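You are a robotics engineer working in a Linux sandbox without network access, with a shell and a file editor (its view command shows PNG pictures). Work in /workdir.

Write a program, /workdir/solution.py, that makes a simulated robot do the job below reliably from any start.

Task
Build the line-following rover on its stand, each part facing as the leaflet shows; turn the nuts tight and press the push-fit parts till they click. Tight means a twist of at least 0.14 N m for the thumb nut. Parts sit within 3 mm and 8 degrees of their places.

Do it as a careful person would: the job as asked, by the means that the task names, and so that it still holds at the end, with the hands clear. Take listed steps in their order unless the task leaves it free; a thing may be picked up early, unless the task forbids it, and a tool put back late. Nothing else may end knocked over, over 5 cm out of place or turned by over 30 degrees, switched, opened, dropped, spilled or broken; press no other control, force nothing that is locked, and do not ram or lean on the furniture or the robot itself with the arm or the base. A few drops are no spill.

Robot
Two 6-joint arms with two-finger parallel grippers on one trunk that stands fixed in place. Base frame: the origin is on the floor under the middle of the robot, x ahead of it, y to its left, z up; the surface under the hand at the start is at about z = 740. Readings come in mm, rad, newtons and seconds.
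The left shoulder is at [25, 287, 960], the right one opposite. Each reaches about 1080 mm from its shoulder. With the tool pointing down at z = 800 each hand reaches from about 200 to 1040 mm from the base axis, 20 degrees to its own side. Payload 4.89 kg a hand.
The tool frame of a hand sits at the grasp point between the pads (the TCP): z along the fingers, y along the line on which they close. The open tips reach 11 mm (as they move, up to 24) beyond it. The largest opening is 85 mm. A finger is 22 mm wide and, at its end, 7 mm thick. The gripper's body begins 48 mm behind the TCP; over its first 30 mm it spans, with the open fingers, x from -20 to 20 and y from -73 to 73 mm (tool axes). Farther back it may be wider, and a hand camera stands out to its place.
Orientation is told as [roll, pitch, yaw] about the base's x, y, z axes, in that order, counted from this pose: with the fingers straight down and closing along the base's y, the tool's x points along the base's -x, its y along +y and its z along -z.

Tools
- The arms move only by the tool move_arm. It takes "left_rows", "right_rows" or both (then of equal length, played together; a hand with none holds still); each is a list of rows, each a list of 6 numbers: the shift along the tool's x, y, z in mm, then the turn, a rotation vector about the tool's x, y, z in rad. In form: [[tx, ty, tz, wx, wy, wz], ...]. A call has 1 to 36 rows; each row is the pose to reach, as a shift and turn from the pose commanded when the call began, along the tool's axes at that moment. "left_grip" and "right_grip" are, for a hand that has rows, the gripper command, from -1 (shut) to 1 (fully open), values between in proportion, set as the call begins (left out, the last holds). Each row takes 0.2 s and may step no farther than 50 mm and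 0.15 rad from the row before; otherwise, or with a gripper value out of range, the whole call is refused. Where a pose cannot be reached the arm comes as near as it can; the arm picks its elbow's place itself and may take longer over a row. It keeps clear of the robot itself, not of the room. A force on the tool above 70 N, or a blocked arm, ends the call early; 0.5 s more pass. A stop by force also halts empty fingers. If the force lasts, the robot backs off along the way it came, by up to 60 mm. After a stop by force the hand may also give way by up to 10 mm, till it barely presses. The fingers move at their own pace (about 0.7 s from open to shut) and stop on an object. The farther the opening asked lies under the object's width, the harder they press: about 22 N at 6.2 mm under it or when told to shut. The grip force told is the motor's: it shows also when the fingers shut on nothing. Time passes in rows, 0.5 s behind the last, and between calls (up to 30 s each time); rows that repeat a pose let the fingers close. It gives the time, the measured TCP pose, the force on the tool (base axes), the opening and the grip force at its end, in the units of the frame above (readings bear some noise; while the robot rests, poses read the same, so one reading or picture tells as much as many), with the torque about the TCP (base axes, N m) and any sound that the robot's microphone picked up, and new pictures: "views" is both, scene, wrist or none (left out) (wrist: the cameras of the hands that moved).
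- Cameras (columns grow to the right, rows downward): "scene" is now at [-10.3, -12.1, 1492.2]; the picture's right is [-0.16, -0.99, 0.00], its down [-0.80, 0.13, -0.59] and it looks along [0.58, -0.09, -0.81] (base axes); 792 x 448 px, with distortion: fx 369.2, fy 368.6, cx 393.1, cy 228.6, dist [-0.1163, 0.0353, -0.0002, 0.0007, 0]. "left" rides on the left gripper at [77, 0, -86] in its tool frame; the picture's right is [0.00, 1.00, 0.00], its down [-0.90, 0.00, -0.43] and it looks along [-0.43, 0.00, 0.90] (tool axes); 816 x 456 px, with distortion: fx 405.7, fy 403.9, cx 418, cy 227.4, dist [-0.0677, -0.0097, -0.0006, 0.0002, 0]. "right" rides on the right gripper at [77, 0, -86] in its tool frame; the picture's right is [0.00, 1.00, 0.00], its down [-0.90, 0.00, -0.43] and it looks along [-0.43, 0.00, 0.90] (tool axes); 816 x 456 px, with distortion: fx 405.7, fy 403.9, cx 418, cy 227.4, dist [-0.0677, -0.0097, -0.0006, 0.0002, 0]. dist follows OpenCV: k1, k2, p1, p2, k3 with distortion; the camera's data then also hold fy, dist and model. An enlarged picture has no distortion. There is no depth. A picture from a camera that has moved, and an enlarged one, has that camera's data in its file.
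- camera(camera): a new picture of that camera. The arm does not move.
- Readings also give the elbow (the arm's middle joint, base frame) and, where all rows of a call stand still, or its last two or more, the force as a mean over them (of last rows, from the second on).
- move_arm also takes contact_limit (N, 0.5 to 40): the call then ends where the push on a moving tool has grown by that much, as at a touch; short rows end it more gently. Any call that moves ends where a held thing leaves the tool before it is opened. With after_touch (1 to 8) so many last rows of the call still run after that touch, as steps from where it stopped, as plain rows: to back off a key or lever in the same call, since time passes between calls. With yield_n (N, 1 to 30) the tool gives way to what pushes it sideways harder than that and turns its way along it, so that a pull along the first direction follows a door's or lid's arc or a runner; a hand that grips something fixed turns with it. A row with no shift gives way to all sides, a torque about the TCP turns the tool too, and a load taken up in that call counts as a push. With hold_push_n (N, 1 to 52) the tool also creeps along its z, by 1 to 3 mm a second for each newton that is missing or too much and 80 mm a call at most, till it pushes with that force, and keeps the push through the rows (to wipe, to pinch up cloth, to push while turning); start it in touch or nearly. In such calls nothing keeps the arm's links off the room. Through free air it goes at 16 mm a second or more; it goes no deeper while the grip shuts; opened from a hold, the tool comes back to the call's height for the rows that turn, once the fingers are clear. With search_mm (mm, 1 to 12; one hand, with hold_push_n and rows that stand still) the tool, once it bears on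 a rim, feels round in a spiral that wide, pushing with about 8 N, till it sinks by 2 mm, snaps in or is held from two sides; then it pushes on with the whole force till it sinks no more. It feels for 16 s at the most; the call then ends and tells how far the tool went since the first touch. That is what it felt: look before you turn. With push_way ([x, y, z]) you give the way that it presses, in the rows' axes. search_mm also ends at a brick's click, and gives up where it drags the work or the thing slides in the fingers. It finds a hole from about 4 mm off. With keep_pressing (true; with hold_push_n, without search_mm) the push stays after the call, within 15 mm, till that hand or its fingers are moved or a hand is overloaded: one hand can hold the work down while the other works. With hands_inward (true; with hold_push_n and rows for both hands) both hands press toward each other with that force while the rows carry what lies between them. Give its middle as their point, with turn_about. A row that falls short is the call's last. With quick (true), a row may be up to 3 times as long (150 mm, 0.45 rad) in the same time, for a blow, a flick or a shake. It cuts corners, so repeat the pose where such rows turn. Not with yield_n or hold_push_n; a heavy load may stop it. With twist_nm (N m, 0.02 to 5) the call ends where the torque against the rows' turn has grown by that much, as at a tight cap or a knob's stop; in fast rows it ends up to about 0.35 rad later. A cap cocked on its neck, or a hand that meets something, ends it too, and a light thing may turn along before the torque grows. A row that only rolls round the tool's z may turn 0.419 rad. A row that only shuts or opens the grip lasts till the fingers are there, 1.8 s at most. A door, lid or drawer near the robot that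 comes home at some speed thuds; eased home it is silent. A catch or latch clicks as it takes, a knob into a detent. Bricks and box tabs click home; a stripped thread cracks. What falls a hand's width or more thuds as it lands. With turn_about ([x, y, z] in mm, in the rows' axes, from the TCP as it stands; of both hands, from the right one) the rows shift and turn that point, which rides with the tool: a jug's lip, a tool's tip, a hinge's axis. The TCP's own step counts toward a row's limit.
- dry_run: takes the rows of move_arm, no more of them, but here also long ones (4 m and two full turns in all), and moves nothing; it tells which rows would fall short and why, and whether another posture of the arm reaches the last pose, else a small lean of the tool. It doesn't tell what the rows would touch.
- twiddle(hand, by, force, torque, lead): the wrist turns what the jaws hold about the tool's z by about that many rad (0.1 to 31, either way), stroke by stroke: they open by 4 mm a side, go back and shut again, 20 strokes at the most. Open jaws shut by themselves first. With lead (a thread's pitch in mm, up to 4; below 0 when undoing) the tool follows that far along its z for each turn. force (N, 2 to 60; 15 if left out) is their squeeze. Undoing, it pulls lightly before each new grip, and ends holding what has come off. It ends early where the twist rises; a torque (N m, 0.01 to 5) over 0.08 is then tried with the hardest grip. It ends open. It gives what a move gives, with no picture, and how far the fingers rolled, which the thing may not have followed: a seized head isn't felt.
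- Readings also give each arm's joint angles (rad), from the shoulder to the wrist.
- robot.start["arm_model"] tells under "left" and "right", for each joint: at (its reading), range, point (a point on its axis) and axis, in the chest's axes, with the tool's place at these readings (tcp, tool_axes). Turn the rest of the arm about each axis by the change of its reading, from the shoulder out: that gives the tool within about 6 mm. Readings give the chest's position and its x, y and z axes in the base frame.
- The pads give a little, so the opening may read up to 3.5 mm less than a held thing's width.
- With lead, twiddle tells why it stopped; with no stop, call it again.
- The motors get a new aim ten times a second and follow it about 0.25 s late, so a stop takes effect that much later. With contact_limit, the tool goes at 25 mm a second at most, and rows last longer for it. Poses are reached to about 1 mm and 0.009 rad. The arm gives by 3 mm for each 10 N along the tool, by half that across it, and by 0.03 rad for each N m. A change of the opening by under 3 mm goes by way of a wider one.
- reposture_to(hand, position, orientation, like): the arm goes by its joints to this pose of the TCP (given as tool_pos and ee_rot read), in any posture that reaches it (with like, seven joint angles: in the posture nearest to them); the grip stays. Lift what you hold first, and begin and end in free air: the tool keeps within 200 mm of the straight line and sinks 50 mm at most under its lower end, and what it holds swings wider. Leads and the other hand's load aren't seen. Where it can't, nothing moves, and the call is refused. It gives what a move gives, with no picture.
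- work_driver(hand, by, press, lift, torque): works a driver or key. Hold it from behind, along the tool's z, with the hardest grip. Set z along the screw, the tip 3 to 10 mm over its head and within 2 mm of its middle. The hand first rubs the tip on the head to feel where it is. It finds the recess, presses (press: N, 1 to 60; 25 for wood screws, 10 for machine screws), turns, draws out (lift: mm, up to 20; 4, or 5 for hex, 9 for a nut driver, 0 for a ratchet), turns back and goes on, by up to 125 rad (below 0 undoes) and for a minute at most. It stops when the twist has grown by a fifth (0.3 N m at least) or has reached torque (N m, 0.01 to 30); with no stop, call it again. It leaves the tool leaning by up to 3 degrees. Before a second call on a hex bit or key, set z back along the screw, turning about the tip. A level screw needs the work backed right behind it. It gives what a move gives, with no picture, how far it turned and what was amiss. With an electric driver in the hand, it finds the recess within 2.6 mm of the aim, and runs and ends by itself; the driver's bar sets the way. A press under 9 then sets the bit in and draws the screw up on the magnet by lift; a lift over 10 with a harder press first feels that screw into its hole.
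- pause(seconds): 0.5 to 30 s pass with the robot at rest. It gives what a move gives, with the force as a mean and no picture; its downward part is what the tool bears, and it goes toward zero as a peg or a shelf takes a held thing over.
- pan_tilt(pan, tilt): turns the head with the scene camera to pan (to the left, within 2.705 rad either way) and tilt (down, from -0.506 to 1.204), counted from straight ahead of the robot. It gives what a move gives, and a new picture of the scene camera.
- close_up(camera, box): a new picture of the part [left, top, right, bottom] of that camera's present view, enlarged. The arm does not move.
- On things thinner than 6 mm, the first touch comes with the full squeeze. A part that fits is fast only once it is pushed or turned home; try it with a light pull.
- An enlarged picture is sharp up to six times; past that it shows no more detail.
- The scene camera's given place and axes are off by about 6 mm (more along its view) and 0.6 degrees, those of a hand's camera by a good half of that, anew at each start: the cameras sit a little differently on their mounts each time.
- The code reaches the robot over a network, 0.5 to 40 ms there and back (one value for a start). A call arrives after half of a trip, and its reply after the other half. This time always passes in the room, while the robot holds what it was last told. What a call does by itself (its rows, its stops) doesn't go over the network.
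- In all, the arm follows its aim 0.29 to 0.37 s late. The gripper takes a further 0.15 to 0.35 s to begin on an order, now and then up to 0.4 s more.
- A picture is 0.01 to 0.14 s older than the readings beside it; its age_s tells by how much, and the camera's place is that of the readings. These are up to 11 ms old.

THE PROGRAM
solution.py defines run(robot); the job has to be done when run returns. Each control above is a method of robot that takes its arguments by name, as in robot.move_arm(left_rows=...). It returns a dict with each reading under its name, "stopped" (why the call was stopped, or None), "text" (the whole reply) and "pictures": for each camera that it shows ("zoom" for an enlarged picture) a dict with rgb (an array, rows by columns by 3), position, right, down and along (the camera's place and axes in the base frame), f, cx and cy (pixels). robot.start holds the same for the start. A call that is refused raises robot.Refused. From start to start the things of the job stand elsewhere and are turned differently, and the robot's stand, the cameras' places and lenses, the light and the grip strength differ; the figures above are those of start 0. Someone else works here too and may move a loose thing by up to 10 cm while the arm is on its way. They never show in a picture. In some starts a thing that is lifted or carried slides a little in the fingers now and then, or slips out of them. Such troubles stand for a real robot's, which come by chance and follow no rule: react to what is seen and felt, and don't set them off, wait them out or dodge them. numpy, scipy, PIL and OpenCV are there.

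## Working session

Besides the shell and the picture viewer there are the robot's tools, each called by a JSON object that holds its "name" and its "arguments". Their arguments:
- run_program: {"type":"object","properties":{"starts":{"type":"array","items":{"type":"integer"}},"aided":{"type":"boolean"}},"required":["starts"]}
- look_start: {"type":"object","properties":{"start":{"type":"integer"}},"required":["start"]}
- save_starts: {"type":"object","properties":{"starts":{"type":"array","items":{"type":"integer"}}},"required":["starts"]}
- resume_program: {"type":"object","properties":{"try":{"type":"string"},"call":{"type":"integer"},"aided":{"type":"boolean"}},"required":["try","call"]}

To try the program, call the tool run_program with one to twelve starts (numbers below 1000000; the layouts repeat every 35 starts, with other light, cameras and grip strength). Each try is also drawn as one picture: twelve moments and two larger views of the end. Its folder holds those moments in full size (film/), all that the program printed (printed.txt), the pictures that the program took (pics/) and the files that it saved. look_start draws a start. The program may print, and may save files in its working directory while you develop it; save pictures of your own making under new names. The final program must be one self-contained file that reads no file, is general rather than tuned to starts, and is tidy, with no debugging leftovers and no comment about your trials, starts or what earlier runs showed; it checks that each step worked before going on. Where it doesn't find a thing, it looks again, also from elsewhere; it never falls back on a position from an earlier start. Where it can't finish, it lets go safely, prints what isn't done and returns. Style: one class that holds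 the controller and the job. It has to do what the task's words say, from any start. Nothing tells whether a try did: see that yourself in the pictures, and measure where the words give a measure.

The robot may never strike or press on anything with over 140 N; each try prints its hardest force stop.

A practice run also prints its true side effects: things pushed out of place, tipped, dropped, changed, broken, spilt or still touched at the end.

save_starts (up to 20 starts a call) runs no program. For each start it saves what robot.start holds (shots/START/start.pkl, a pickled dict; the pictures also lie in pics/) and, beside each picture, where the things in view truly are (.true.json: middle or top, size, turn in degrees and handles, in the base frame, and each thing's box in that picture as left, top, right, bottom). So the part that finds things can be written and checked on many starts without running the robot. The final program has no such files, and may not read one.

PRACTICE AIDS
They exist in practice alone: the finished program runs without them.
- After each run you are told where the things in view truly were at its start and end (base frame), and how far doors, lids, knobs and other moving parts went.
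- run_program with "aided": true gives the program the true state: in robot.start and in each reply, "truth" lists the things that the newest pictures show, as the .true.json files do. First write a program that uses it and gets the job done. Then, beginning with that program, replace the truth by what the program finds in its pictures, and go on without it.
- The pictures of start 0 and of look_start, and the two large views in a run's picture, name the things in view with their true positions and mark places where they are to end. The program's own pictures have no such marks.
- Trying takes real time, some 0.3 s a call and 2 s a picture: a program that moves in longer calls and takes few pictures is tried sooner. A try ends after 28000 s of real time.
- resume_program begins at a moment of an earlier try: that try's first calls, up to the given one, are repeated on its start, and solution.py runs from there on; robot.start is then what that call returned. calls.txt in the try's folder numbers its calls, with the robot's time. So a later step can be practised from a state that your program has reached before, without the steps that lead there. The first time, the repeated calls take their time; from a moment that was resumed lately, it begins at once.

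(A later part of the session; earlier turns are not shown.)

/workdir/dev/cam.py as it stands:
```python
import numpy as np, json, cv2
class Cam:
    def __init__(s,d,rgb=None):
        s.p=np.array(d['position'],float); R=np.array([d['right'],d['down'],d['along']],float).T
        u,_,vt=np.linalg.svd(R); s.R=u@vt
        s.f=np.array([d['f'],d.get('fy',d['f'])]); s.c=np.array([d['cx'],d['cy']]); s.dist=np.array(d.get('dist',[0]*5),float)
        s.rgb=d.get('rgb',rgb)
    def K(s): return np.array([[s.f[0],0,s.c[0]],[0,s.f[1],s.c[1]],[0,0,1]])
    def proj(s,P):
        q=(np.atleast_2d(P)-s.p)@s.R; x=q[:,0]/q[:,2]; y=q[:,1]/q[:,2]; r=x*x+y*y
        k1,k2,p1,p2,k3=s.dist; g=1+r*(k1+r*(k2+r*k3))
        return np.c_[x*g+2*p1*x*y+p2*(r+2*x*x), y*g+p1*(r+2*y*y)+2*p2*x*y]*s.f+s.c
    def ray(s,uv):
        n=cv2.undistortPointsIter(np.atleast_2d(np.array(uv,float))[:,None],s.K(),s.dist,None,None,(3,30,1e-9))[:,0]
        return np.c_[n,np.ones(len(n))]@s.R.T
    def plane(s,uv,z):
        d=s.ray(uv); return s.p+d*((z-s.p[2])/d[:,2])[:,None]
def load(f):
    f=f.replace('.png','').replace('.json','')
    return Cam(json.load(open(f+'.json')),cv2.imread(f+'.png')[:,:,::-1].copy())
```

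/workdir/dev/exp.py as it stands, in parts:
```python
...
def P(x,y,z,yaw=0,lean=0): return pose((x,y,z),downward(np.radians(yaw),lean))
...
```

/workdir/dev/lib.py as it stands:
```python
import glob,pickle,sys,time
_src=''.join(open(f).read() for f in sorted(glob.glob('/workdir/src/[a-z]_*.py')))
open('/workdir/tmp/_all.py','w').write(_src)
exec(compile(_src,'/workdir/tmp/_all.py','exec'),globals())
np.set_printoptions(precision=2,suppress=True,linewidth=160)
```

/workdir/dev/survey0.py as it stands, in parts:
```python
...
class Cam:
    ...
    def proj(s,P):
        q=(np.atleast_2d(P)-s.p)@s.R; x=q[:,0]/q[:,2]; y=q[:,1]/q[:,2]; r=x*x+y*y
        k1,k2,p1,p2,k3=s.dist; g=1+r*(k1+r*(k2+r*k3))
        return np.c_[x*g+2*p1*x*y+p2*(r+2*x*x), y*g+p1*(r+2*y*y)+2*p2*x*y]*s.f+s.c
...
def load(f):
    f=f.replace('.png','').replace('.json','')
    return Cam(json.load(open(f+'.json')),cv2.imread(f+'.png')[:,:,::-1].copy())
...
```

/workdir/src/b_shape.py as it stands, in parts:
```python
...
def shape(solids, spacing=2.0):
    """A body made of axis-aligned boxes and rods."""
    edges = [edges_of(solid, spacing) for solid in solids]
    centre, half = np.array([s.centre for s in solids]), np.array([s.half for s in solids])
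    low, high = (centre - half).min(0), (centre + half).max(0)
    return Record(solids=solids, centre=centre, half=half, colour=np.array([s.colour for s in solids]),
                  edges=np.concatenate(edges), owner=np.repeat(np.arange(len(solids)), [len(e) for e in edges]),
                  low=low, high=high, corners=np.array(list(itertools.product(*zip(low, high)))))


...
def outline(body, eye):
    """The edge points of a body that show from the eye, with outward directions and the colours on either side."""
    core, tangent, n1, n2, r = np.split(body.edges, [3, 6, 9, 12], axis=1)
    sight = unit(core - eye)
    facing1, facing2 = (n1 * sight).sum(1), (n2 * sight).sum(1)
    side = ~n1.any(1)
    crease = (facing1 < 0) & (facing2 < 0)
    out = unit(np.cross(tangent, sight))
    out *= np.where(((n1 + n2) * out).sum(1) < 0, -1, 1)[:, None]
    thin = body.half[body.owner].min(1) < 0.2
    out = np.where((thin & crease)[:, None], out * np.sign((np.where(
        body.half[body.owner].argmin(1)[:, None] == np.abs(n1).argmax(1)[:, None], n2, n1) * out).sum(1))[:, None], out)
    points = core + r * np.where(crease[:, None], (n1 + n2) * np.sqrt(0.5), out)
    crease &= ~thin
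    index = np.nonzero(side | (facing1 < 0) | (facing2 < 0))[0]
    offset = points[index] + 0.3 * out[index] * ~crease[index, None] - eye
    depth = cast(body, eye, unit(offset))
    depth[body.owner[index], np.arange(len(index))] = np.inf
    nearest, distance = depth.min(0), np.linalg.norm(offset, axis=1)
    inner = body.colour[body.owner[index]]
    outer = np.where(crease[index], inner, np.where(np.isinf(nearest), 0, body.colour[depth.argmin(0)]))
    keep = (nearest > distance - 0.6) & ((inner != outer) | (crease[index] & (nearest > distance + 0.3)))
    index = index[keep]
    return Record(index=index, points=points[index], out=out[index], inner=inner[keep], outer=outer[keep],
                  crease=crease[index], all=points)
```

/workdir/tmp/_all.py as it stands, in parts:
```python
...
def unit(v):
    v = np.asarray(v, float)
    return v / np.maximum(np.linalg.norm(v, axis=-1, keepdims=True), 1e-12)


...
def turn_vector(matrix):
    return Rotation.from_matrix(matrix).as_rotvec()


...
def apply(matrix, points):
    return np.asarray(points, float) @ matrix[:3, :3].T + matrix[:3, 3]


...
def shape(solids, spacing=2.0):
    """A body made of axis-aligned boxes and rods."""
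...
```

View /workdir/tmp/o.png

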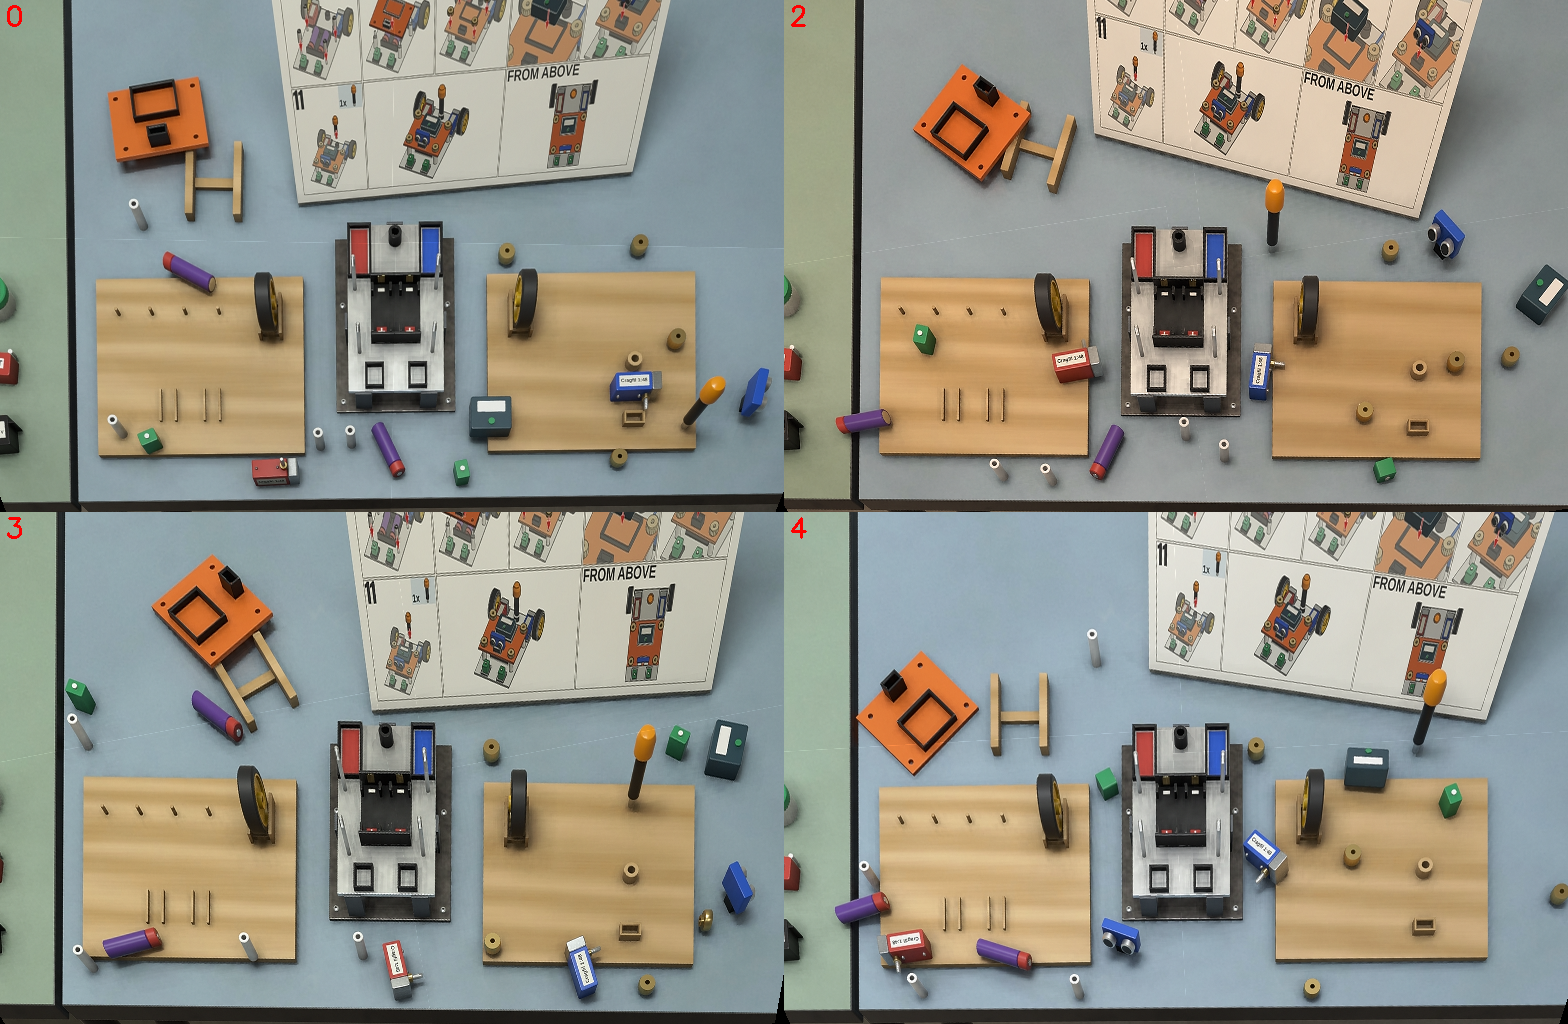

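View /workdir/tmp/m.png

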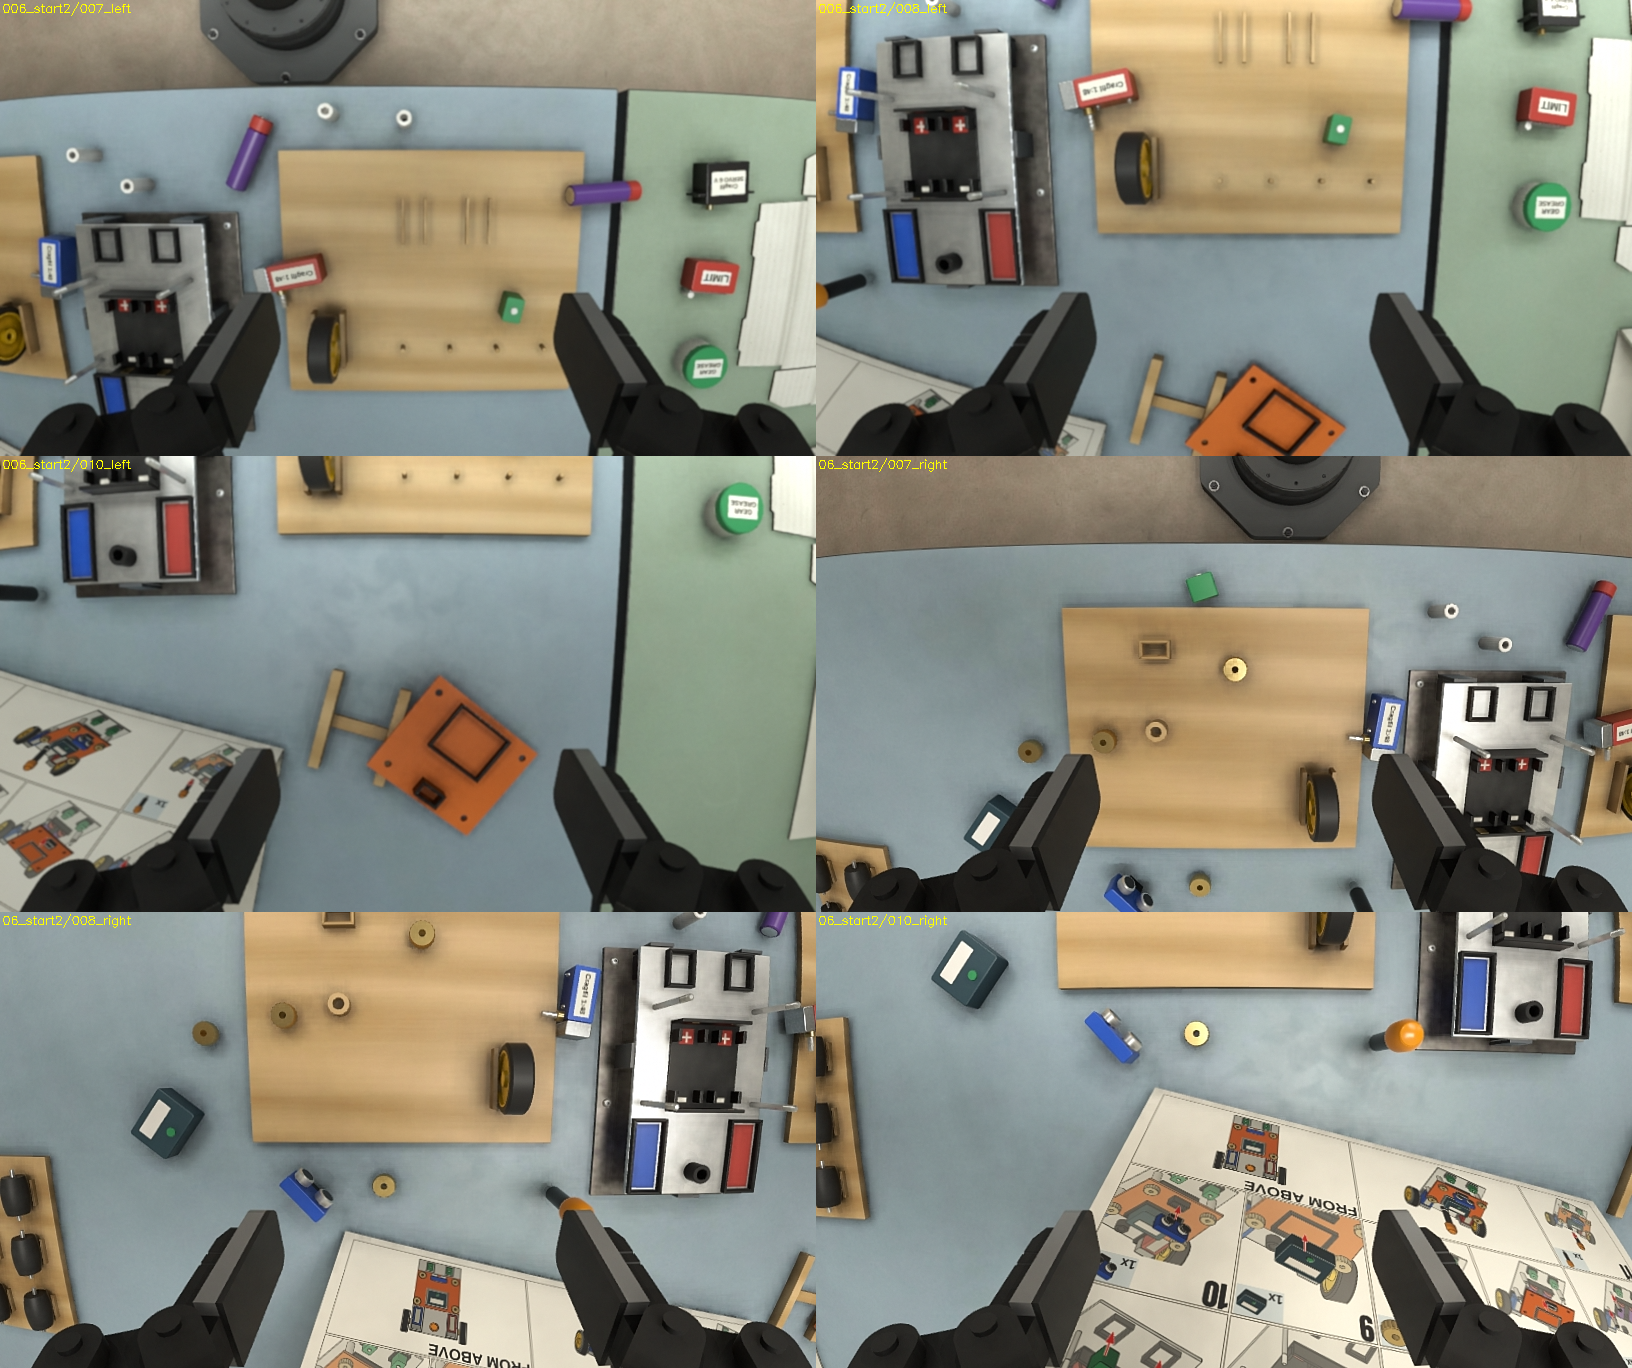

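```bash
cd /workdir && cat > tmp/t1.py <<'EOF'
exec(open('/workdir/dev/measure.py').read())
log=pickle.load(open('runs/005_start1/log.pkl','rb'))
print([(i,e['tag']) for i,e in enumerate(log)])
s=pickle.load(open('shots/0/start.pkl','rb'))
print(s.keys()); 
import pprint; pprint.pprint(s['arm_model']['right'],width=200,compact=True)
import json
for st in range(20):
    for f in glob.glob(f'shots/{st}/pics/*scene.true.json'):
        T=json.load(open(f)); T=T if isinstance(T,list) else T['things']
        if st==0: print(T[0])
        print(st,[(t['name'].split()[-1][:4],t['centre'][2],t.get('size')) for t in T if 'nut' in t['name']])
EOF
python tmp/t1.py
```

```text
[(0, 'ch'), (1, 'ch'), (2, 'ch'), (3, 'ch'), (4, 'ch'), (5, 'ch'), (6, 'ch'), (7, 'ch'), (8, 'ch'), (9, 'ch'), (10, 'ch'), (11, 'ch'), (12, 'motor'), (13, 'motor'), (14, 'motor'), (15, 'motor'), (16, 'sensor'), (17, 'sensor'), (18, 'sensor'), (19, 'sensor'), (20, 'wheel'), (21, 'wheel'), (22, 'wheel'), (23, 'wheel'), (24, 'sonar'), (25, 'sonar'), (26, 'sonar'), (27, 'sonar'), (28, 'nut'), (29, 'nut'), (30, 'nut'), (31, 'nut'), (32, 'ctrl'), (33, 'ctrl'), (34, 'ctrl'), (35, 'ctrl'), (36, 'mast'), (37, 'mast'), (38, 'mast'), (39, 'mast'), (40, 'cell'), (41, 'cell'), (42, 'cell'), (43, 'cell'), (44, 'spacer'), (45, 'spacer'), (46, 'spacer'), (47, 'spacer'), (48, 'rmotor'), (49, 'rmotor'), (50, 'rmotor'), (51, 'rmotor'), (52, 'deck'), (53, 'deck'), (54, 'deck'), (55, 'deck'), (56, 'ch'), (57, 'ch'), (58, 'ch'), (59, 'ch'), (60, 'ch')]
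dict_keys(['stopped', 'text', 'time', 'left_tool_pos', 'left_ee_rot', 'left_wrist_force', 'left_ft_torque', 'left_width', 'left_gripper_force', 'left_joint angles', 'left_elbow', 'right_tool_pos', 'right_ee_rot', 'right_wrist_force', 'right_ft_torque', 'right_width', 'right_gripper_force', 'right_joint angles', 'right_elbow', 'chest position', 'chest axes', 'head pan, tilt', 'pictures', 'arm_model'])
{'at': [-0.01361, 0.04049, 0.0, 1.79472, 1.83521, 1.5708, -0.01361],
 'axis': [[0.0, 0.0, 1.0], [0.0137, 0.9999, 0.0], [0.0, 0.0, 0.0], [0.0137, 0.9999, 0.0], [-0.0137, -0.9999, 0.0], [-0.9999, 0.0137, -0.0001], [0.0001, 0.0, -1.0]],
 'point': [[60.0, -420.0, 0.0], [61.9, -282.0, 0.0], [61.9, -282.0, 0.0], [77.3, -413.2, 424.7], [455.6, -418.4, 322.2], [457.4, -291.4, 322.2], [557.4, -292.8, 222.2]],
 'range': [[-2.96706, 2.96706], [-1.65806, 1.95477], [0.0, 0.0], [0.03491, 2.86234], [-1.15192, 4.76475], [-2.96706, 2.96706], [-3.05433, 3.05433]],
 'slides': [False, False, False, False, False, False, False],
 'tcp': [557.4, -292.8, 80.2],
 'tool_axes': [[-1.0, 0.0, -0.0001], [0.0, 1.0, 0.0], [0.0001, 0.0, -1.0]]}
{'name': 'long spacer', 'centre': [440.0, 47.0, 755.0], 'size': [12.0, 12.0, 30.0], 'yaw': -31.0, 'tilt': 0, 'foot_top_z': [740.0, 770.0], 'box': [337, 259, 343, 270]}
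0 [('nut', 746.0, [21.0, 21.0, 13.0]), ('nut', 754.0, [21.0, 21.0, 13.0]), ('nut', 746.0, [21.0, 21.0, 13.0])]
1 [('nut', 746.0, [21.0, 21.0, 13.0]), ('nut', 754.0, [21.0, 21.0, 13.0]), ('nut', 746.0, [21.0, 21.0, 13.0])]
2 [('nut', 746.0, [21.0, 21.0, 13.0]), ('nut', 754.0, [21.0, 21.0, 13.0]), ('nut', 754.0, [21.0, 21.0, 13.0])]
3 [('nut', 746.0, [21.0, 21.0, 13.0]), ('nut', 746.0, [21.0, 21.0, 13.0]), ('nut', 754.0, [21.0, 21.0, 13.0])]
4 [('nut', 754.0, [21.0, 21.0, 13.0]), ('nut', 746.0, [21.0, 21.0, 13.0]), ('nut', 746.0, [21.0, 21.0, 13.0])]
5 [('nut', 754.0, [21.0, 21.0, 13.0]), ('nut', 746.0, [21.0, 21.0, 13.0]), ('nut', 746.0, [21.0, 21.0, 13.0])]
6 [('nut', 746.0, [21.0, 21.0, 13.0]), ('nut', 754.0, [21.0, 21.0, 13.0]), ('nut', 746.0, [21.0, 21.0, 13.0])]
7 [('nut', 746.0, [21.0, 21.0, 13.0]), ('nut', 746.0, [21.0, 21.0, 13.0]), ('nut', 746.0, [21.0, 21.0, 13.0])]
8 [('nut', 746.0, [21.0, 21.0, 13.0]), ('nut', 746.0, [21.0, 21.0, 13.0]), ('nut', 746.0, [21.0, 21.0, 13.0])]
9 [('nut', 754.0, [21.0, 21.0, 13.0]), ('nut', 754.0, [21.0, 21.0, 13.0]), ('nut', 746.0, [21.0, 21.0, 13.0])]
10 [('nut', 754.0, [21.0, 21.0, 13.0]), ('nut', 746.0, [21.0, 21.0, 13.0]), ('nut', 751.0, [21.0, 21.0, 13.0])]
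11 [('nut', 746.0, [21.0, 21.0, 13.0]), ('nut', 746.0, [21.0, 21.0, 13.0]), ('nut', 754.0, [21.0, 21.0, 13.0])]
12 [('nut', 754.0, [21.0, 21.0, 13.0]), ('nut', 746.0, [21.0, 21.0, 13.0]), ('nut', 746.0, [21.0, 21.0, 13.0])]
13 [('nut', 746.0, [21.0, 21.0, 13.0]), ('nut', 754.0, [21.0, 21.0, 13.0]), ('nut', 746.0, [21.0, 21.0, 13.0])]
14 [('nut', 746.0, [21.0, 21.0, 13.0]), ('nut', 750.0, [21.0, 21.0, 13.0]), ('nut', 746.0, [21.0, 21.0, 13.0])]
15 [('nut', 746.0, [21.0, 21.0, 13.0]), ('nut', 754.0, [21.0, 21.0, 13.0]), ('nut', 746.0, [21.0, 21.0, 13.0])]
16 [('nut', 746.0, [21.0, 21.0, 13.0]), ('nut', 746.0, [21.0, 21.0, 13.0]), ('nut', 746.0, [21.0, 21.0, 13.0])]
17 [('nut', 746.0, [21.0, 21.0, 13.0]), ('nut', 746.0, [21.0, 21.0, 13.0]), ('nut', 746.0, [21.0, 21.0, 13.0])]
18 [('nut', 754.0, [21.0, 21.0, 13.0]), ('nut', 754.0, [21.0, 21.0, 13.0]), ('nut', 746.0, [21.0, 21.0, 13.0])]
19 [('nut', 754.0, [21.0, 21.0, 13.0]), ('nut', 746.0, [21.0, 21.0, 13.0]), ('nut', 746.0, [21.0, 21.0, 13.0])]
```

```bash
cd /workdir && cat > tmp/t1.py <<'EOF'
exec(open('/workdir/dev/measure.py').read())
log=pickle.load(open('runs/005_start1/log.pkl','rb'))
ims=[]
for i in list(range(28,32))+list(range(36,40))+list(range(20,28)):
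    p=log[i]['pics']; 
    p=p['zoom'] if isinstance(p,dict) and 'zoom' in p else p[-1] if isinstance(p,list) else list(p.values())[-1]
    im=p['rgb'][::-1,::-1,::-1]; h,w=im.shape[:2]; im=im[:,w//2-h//2:w//2+h//2] if w>h else im
    ims.append(cv2.resize(im,(400,400)))
cv2.imwrite('tmp/m.png',np.vstack([np.hstack(ims[i:i+4]) for i in range(0,16,4)]))
print({k:(v.shape if k=='rgb' else v) for k,v in p.items()})
EOF
python tmp/t1.py
```

```text
{'position': array([ 685.2, -217.5,  938.5]), 'right': array([1., 0., 0.]), 'down': array([-0. , -0.8,  0.6]), 'along': array([ 0. , -0.6, -0.8]), 'f': 1407.2, 'cx': 409.7, 'cy': 229.2, 'age_s': 0.03, 'rgb': (453, 816, 3)}
```

View /workdir/tmp/m.png

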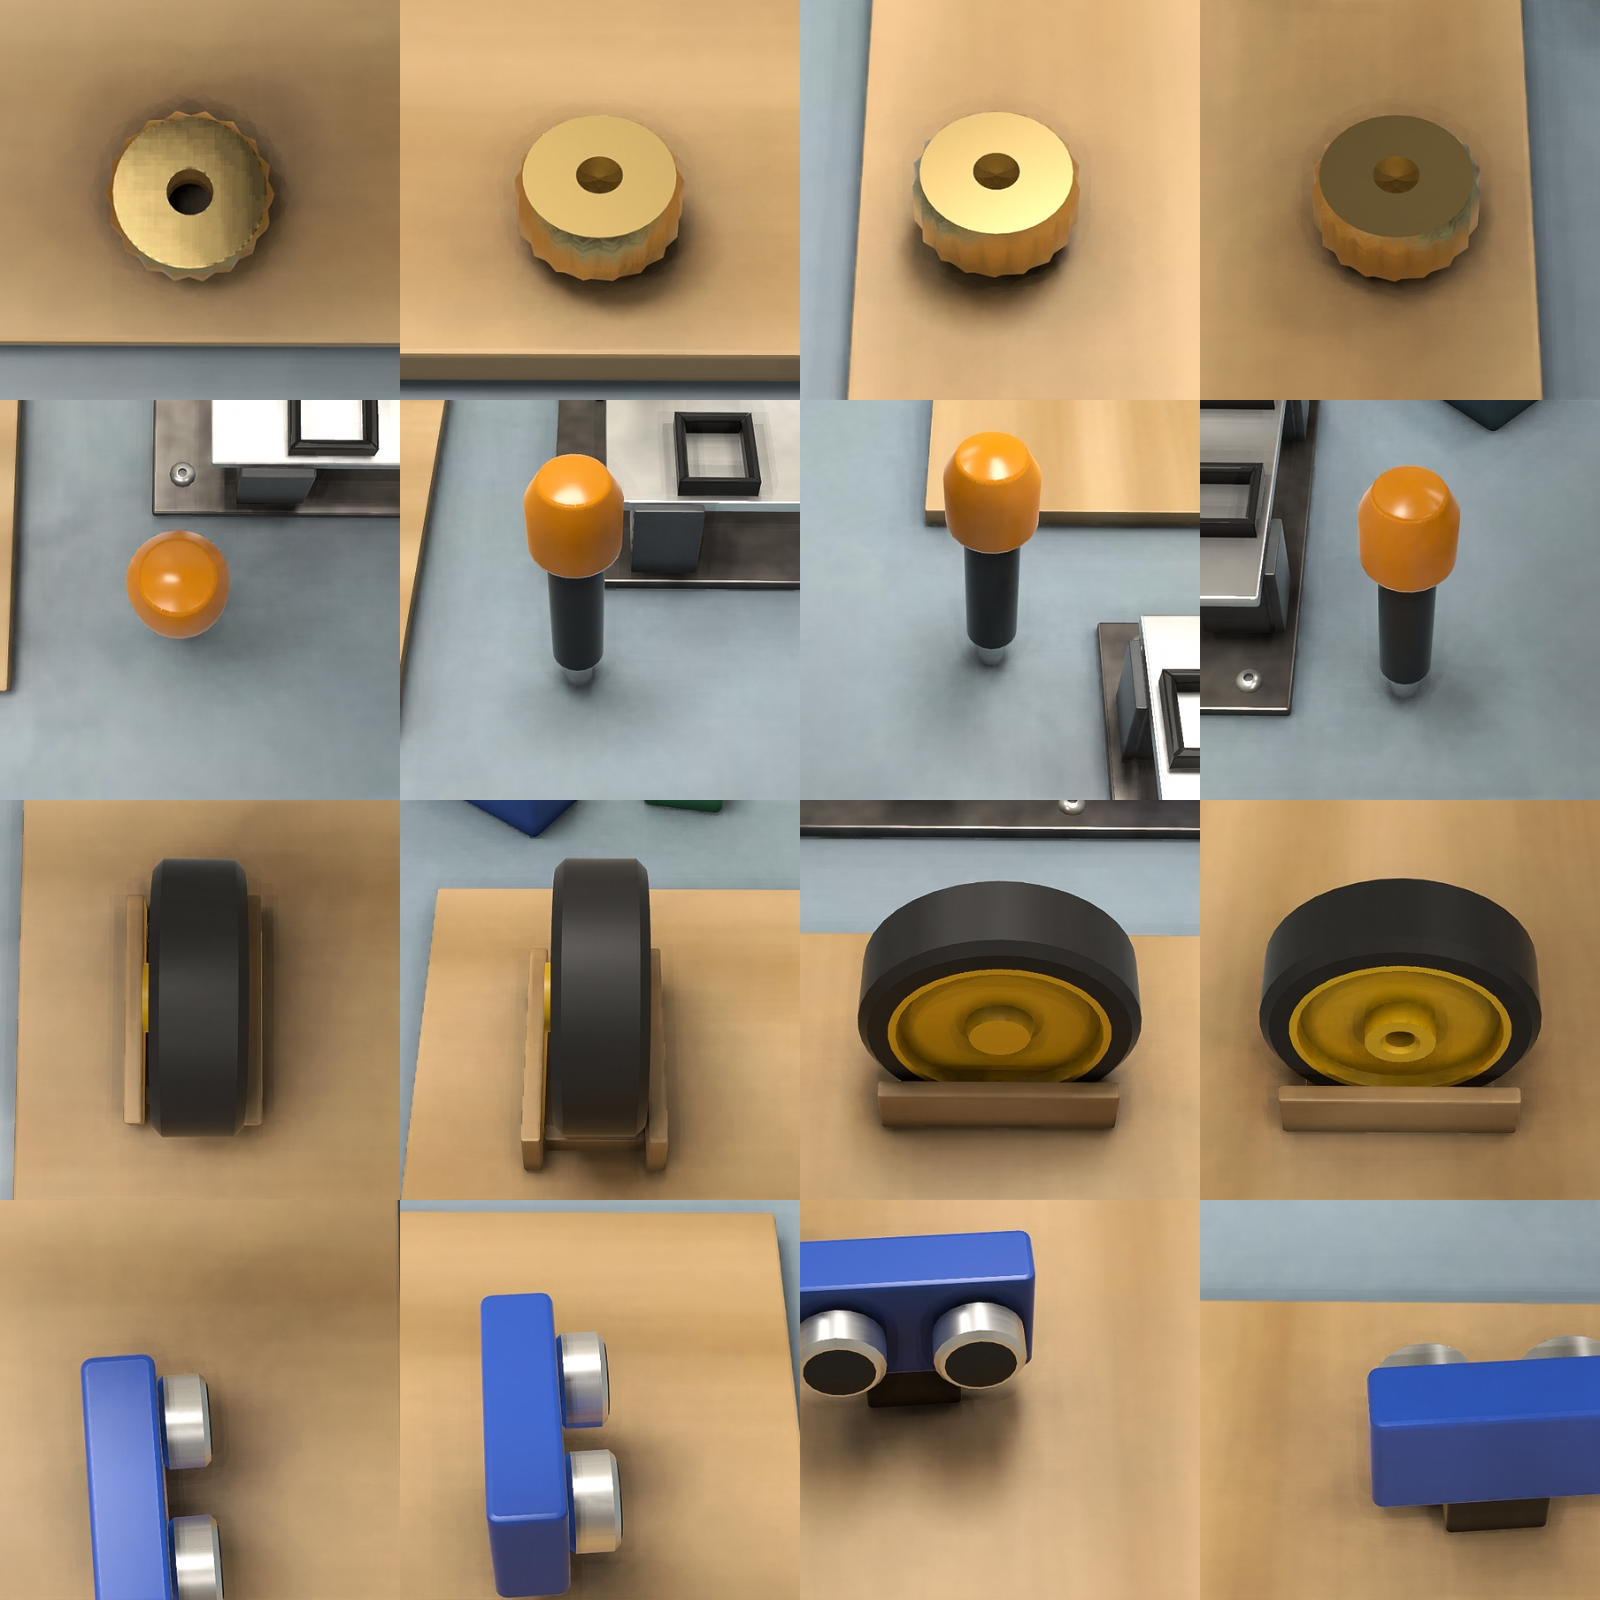

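```bash
cd /workdir && cat > tmp/t1.py <<'EOF'
exec(open('/workdir/dev/measure.py').read())
np.set_printoptions(precision=5,suppress=True,linewidth=160)
log=pickle.load(open('runs/006_start2/log.pkl','rb'))
for e in log[:6]:
    p=e['pic']; print(e['tag'],p['position'],p['along'],p['right'],p['f'],p.get('fy'),p['cx'],p['cy'],p['rgb'].shape)
print(log[1]['r'].keys())
log=pickle.load(open('runs/005_start1/log.pkl','rb'))
print(log[0].keys(), type(log[0]['pics']))
D=np.diag([-1.,1,-1])
for h in('left','right'):
  A=[];P=[];Rs=[]
  for e in log:
    if e['h']!=h: continue
    p=e['pics']; p=list(p.values())[-1] if isinstance(p,dict) else p[-1]
    c=Cam(p); R=Rotation.from_euler('xyz',e['r'][h+'_ee_rot']).as_matrix()@D
    A.append(R.T@c.R); P.append(c.p-e['r'][h+'_tool_pos']); Rs.append(c.R)
  M=Rotation.from_matrix(A).mean().as_matrix(); print(h,M, np.std([turn_vector(M.T@a) for a in A],0))
  J=np.vstack([np.c_[np.eye(3),r@M.T] for r in Rs]); x=np.linalg.lstsq(J,np.ravel(P),rcond=None)[0]; print(x,np.std(J@x-np.ravel(P)))
for s in range(6):
    st=pickle.load(open(f'shots/{s}/start.pkl','rb'))
    for h in('left','right'):
        c=Cam(st['pictures'][h]); R=Rotation.from_euler('xyz',st[h+'_ee_rot']).as_matrix()@D
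        print(s,h,R.T@(c.p-st[h+'_tool_pos']),(R.T@c.R)[:,2],st['chest position'],c.f,c.c,c.rgb.shape)
EOF
python tmp/t1.py
```

```text
scene [  -6.2   12.3 1497.6] [ 0.6342  0.0977 -0.7669] [ 0.1523 -0.9883  0.    ] 399.0 398.3 393.1 228.6 (448, 792, 3)
zoom [  -6.2   12.3 1497.6] [ 0.6342  0.0977 -0.7669] [ 0.1523 -0.9883  0.    ] 1300.1 None 762.8 111.0 (447, 792, 3)
zoom [  -6.2   12.3 1497.6] [ 0.6342  0.0977 -0.7669] [ 0.1523 -0.9883  0.    ] 1223.6 None 50.5 36.7 (447, 792, 3)
zoom [  -6.2   12.3 1497.6] [ 0.6342  0.0977 -0.7669] [ 0.1523 -0.9883  0.    ] 1568.4 None 697.1 448.7 (447, 792, 3)
zoom [  -6.2   12.3 1497.6] [ 0.6342  0.0977 -0.7669] [ 0.1523 -0.9883  0.    ] 1550.9 None -29.6 377.3 (447, 792, 3)
left [ 438.7  322.  1091.1] [ 0.1449 -0.0009 -0.9895] [ 0.0012  1.     -0.0007] 405.7 403.9 418.0 227.4 (456, 816, 3)
dict_keys(['stopped', 'text', '3.26 times; it has an f, cx and cy of its own'])
dict_keys(['tag', 'h', 'cmd', 'r', 'pics']) <class 'list'>
left [[-0.00071 -0.90254 -0.4306 ]
 [ 1.      -0.00066 -0.00027]
 [-0.00004 -0.4306   0.90254]] [0.00049 0.00082 0.00059]
[  0.9681   -0.91364  -0.4087   76.86326  -0.08539 -85.92449] 0.1181449994943533
right [[-0.00091 -0.90265 -0.43038]
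 [ 1.      -0.00072 -0.0006 ]
 [ 0.00023 -0.43038  0.90265]] [0.00067 0.00079 0.00063]
[  1.18091  -0.20631   0.33771  76.78793   0.06136 -86.21927] 0.1545347136648708
0 left [ 78.1   0.  -85.7] [-0.43013  0.0009   0.90277] [0.1, 0.1, 960.0] [405.7 403.9] [418.  227.4] (456, 816, 3)
0 right [ 77.7  -0.5 -86.4] [-0.42993  0.00126  0.90286] [0.1, 0.1, 960.0] [405.7 403.9] [418.  227.4] (456, 816, 3)
1 left [ 76.00145  -0.648   -85.6    ] [-0.43078 -0.00131  0.90246] [0.0, -0.0, 960.0] [405.7 403.9] [418.  227.4] (456, 816, 3)
1 right [ 75.6  -0.4 -86.5] [-0.4307  -0.00021  0.9025 ] [0.0, -0.0, 960.0] [405.7 403.9] [418.  227.4] (456, 816, 3)
2 left [ 77.9   0.  -85.7] [-0.4305  -0.0012   0.90259] [-0.1, -0.1, 959.9] [405.7 403.9] [418.  227.4] (456, 816, 3)
2 right [ 77.1  -0.2 -86.1] [-0.4305  -0.0013   0.90259] [-0.1, -0.1, 959.9] [405.7 403.9] [418.  227.4] (456, 816, 3)
3 left [ 77.9  -0.5 -85.6] [-0.43009  0.       0.90278] [0.1, -0.1, 959.9] [405.7 403.9] [418.  227.4] (456, 816, 3)
3 right [ 77.2  -1.2 -86.7] [-0.43001 -0.0003   0.90282] [0.1, -0.1, 959.9] [405.7 403.9] [418.  227.4] (456, 816, 3)
4 left [ 76.3  -0.8 -85.8] [-0.43021  0.00036  0.90273] [-0.1, 0.0, 959.8] [405.7 403.9] [418.  227.4] (456, 816, 3)
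4 right [ 76.1  -0.3 -86.4] [-0.43062  0.00079  0.90253] [-0.1, 0.0, 959.8] [405.7 403.9] [418.  227.4] (456, 816, 3)
5 left [ 76.5   1.  -86.1] [-0.4286  -0.00009  0.9035 ] [-0.1, -0.1, 959.9] [405.7 403.9] [418.  227.4] (456, 816, 3)
5 right [ 77.5   0.7 -86.3] [-0.42876 -0.00013  0.90342] [-0.1, -0.1, 959.9] [405.7 403.9] [418.  227.4] (456, 816, 3)
```

```bash
cd /workdir && cat > tmp/t1.py <<'EOF'
exec(open('/workdir/dev/measure.py').read())
log=pickle.load(open('runs/006_start2/log.pkl','rb'))
T=[t for e in log for t in (e['truth'] if isinstance(e['truth'],list) else (e['truth'] or {}).get('things',[]))]
W=np.unique([t['centre'] for t in T if 'wheel' in t['name']],axis=0); S=W.mean(0); print(W, {t['name'] for t in T})
def orth(e,x0,x1,y0,y1,z=748,mm=0.4):
    xs=np.arange(x1,x0,-mm)+S[0]; ys=np.arange(y1,y0,-mm)+S[1]
    X_,Y_=np.meshgrid(xs,ys,indexing='ij'); P=np.c_[X_.ravel(),Y_.ravel(),np.full(X_.size,z)]
    c=Cam(e['pic']); uv=c.proj(P).reshape(X_.shape+(2,)).astype(np.float32)
    im=cv2.remap(c.rgb,uv,None,cv2.INTER_CUBIC)[:,:,::-1].copy()
    for x in range(x0//20*20,x1,20): cv2.putText(im,str(x),(0,int((x1-x)/mm)),0,0.35,(0,0,255)); cv2.line(im,(25,int((x1-x)/mm)),(35,int((x1-x)/mm)),(0,0,255))
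    for y in range(y0//20*20,y1,20): cv2.putText(im,str(y),(int((y1-y)/mm),10),0,0.35,(0,0,255)); cv2.line(im,(int((y1-y)/mm),10),(int((y1-y)/mm),20),(0,0,255))
    print(e['tag'],c.p-S)
    return im
a=orth(log[7],-180,70,80,390); b=orth(log[8],-180,70,-390,-80); c=orth(log[9],80,330,80,390,752); d=orth(log[8],-125,125,-155,155,743)
cv2.imwrite('tmp/m.png',np.vstack([np.hstack([a,b]),np.hstack([c,d])]))
EOF
python tmp/t1.py
```

```text
[[590. -65. 776.]
 [590. 245. 776.]] {'line sensor', 'rover wheel', 'gear motor', 'top deck', 'long spacer', 'thumb nut', 'battery cell'}
left [ -1.5 230.2 310.8]
right [   1.  -230.2  316.6]
left [128.7 229.8 314.3]
right [   1.  -230.2  316.6]
```

View /workdir/tmp/m.png

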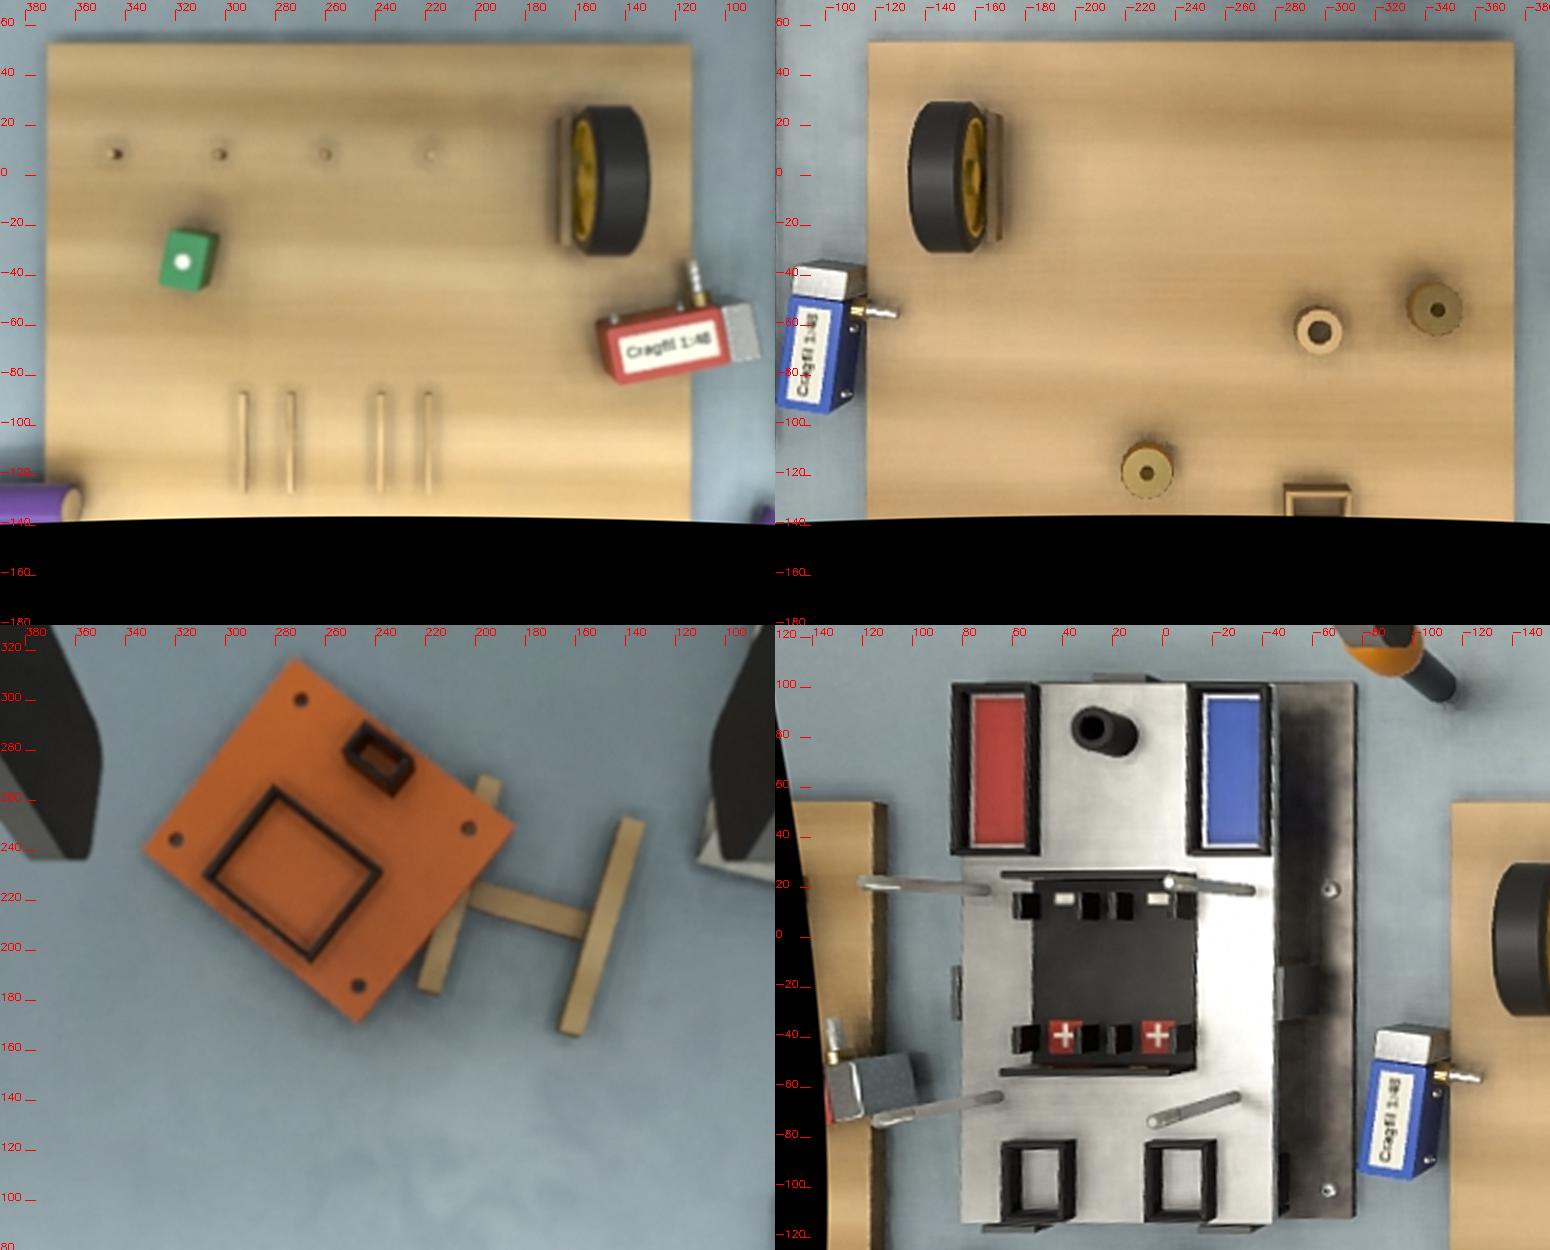

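```bash
cd /workdir
python - <<'EOF'
import re
s=open('/workdir/src/b_shape.py').read()
s=s.replace("""                  crease=crease[index], all=points)""","""                  crease=crease[index], all=points)


def skin(solids, spacing):
    \"\"\"Points all over the surfaces of some solids.\"\"\"
    points = []
    for solid in solids:
        lines = [np.linspace(-1, 1, int(2 * h / spacing) + 2) for h in solid.half]
        faces = [np.stack(np.meshgrid(*[[-1, 1] if i == k else line for i, line in enumerate(lines)]), -1).reshape(-1, 3)
                 for k in range(3)]
        grid = np.concatenate(faces)
        if solid.axis is not None:
            across = np.arange(3) != solid.axis
            grid[:, across] = unit(grid[:, across]) * np.abs(grid[:, across]).max(1, keepdims=True)
        points.append(solid.centre + grid * solid.half)
    return np.concatenate(points)


def distance(solids, points):
    \"\"\"How far each point lies outside the solids; inside it is negative.\"\"\"
    nearest = np.full(len(points), np.inf)
    for solid in solids:
        offset = np.abs(points - solid.centre).T
        beyond = offset - solid.half[:, None]
        if solid.axis is not None:
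            i, j = (solid.axis + 1) % 3, (solid.axis + 2) % 3
            beyond = np.stack([beyond[solid.axis], np.hypot(offset[i], offset[j]) - solid.half[i]])
        nearest = np.minimum(nearest, np.sqrt((np.maximum(beyond, 0) ** 2).sum(0)) + np.minimum(beyond.max(0), 0))
    return nearest


def moved(solids, place):
    \"\"\"The same solids at a pose whose axes are square to theirs.\"\"\"
    swap = np.abs(np.round(place[:3, :3]))
    return [Record(colour=s.colour, centre=apply(place, s.centre), half=swap @ s.half, rounding=s.rounding,
                   axis=None if s.axis is None else int(swap[:, s.axis].argmax())) for s in solids]""")
s=s.replace("""    return Record(solids=solids, centre=centre,""","""    return Record(solids=solids, spacing=spacing, skin=skin(solids, 1.5 * spacing), centre=centre,""")
s=s.replace("""    nearest, distance = depth.min(0), np.linalg.norm(offset, axis=1)""","""    nearest, far = depth.min(0), np.linalg.norm(offset, axis=1)""")
s=s.replace("""keep = (nearest > distance - 0.6) & ((inner != outer) | (crease[index] & (nearest > distance + 0.3)))""","""keep = (nearest > far - 0.6) & ((inner != outer) | (crease[index] & (nearest > far + 0.3)))""")
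open('/workdir/src/b_shape.py','w').write(s)
EOF
cat > tmp/t1.py <<'EOF'
exec(open('/workdir/dev/measure.py').read())
log=pickle.load(open('runs/005_start1/log.pkl','rb'))
ims=[]
for i in [12,13,14,15,48,49,50,51,16,18,32,34,40,41,44,45]:
    p=log[i]['pics'][-1]
    im=p['rgb'][::-1,::-1,::-1]; h,w=im.shape[:2]; im=im[:,w//2-h//2:w//2+h//2] if w>h else im
    ims.append(cv2.resize(im,(330,330)))
cv2.imwrite('tmp/m.png',np.vstack([np.hstack(ims[i:i+4]) for i in range(0,16,4)]))
print([(len(e['pics']),e['h']) for e in log][10:16])
EOF
python tmp/t1.py
```

```text
[(2, 'right'), (2, 'right'), (1, 'right'), (1, 'right'), (1, 'right'), (1, 'right')]
```

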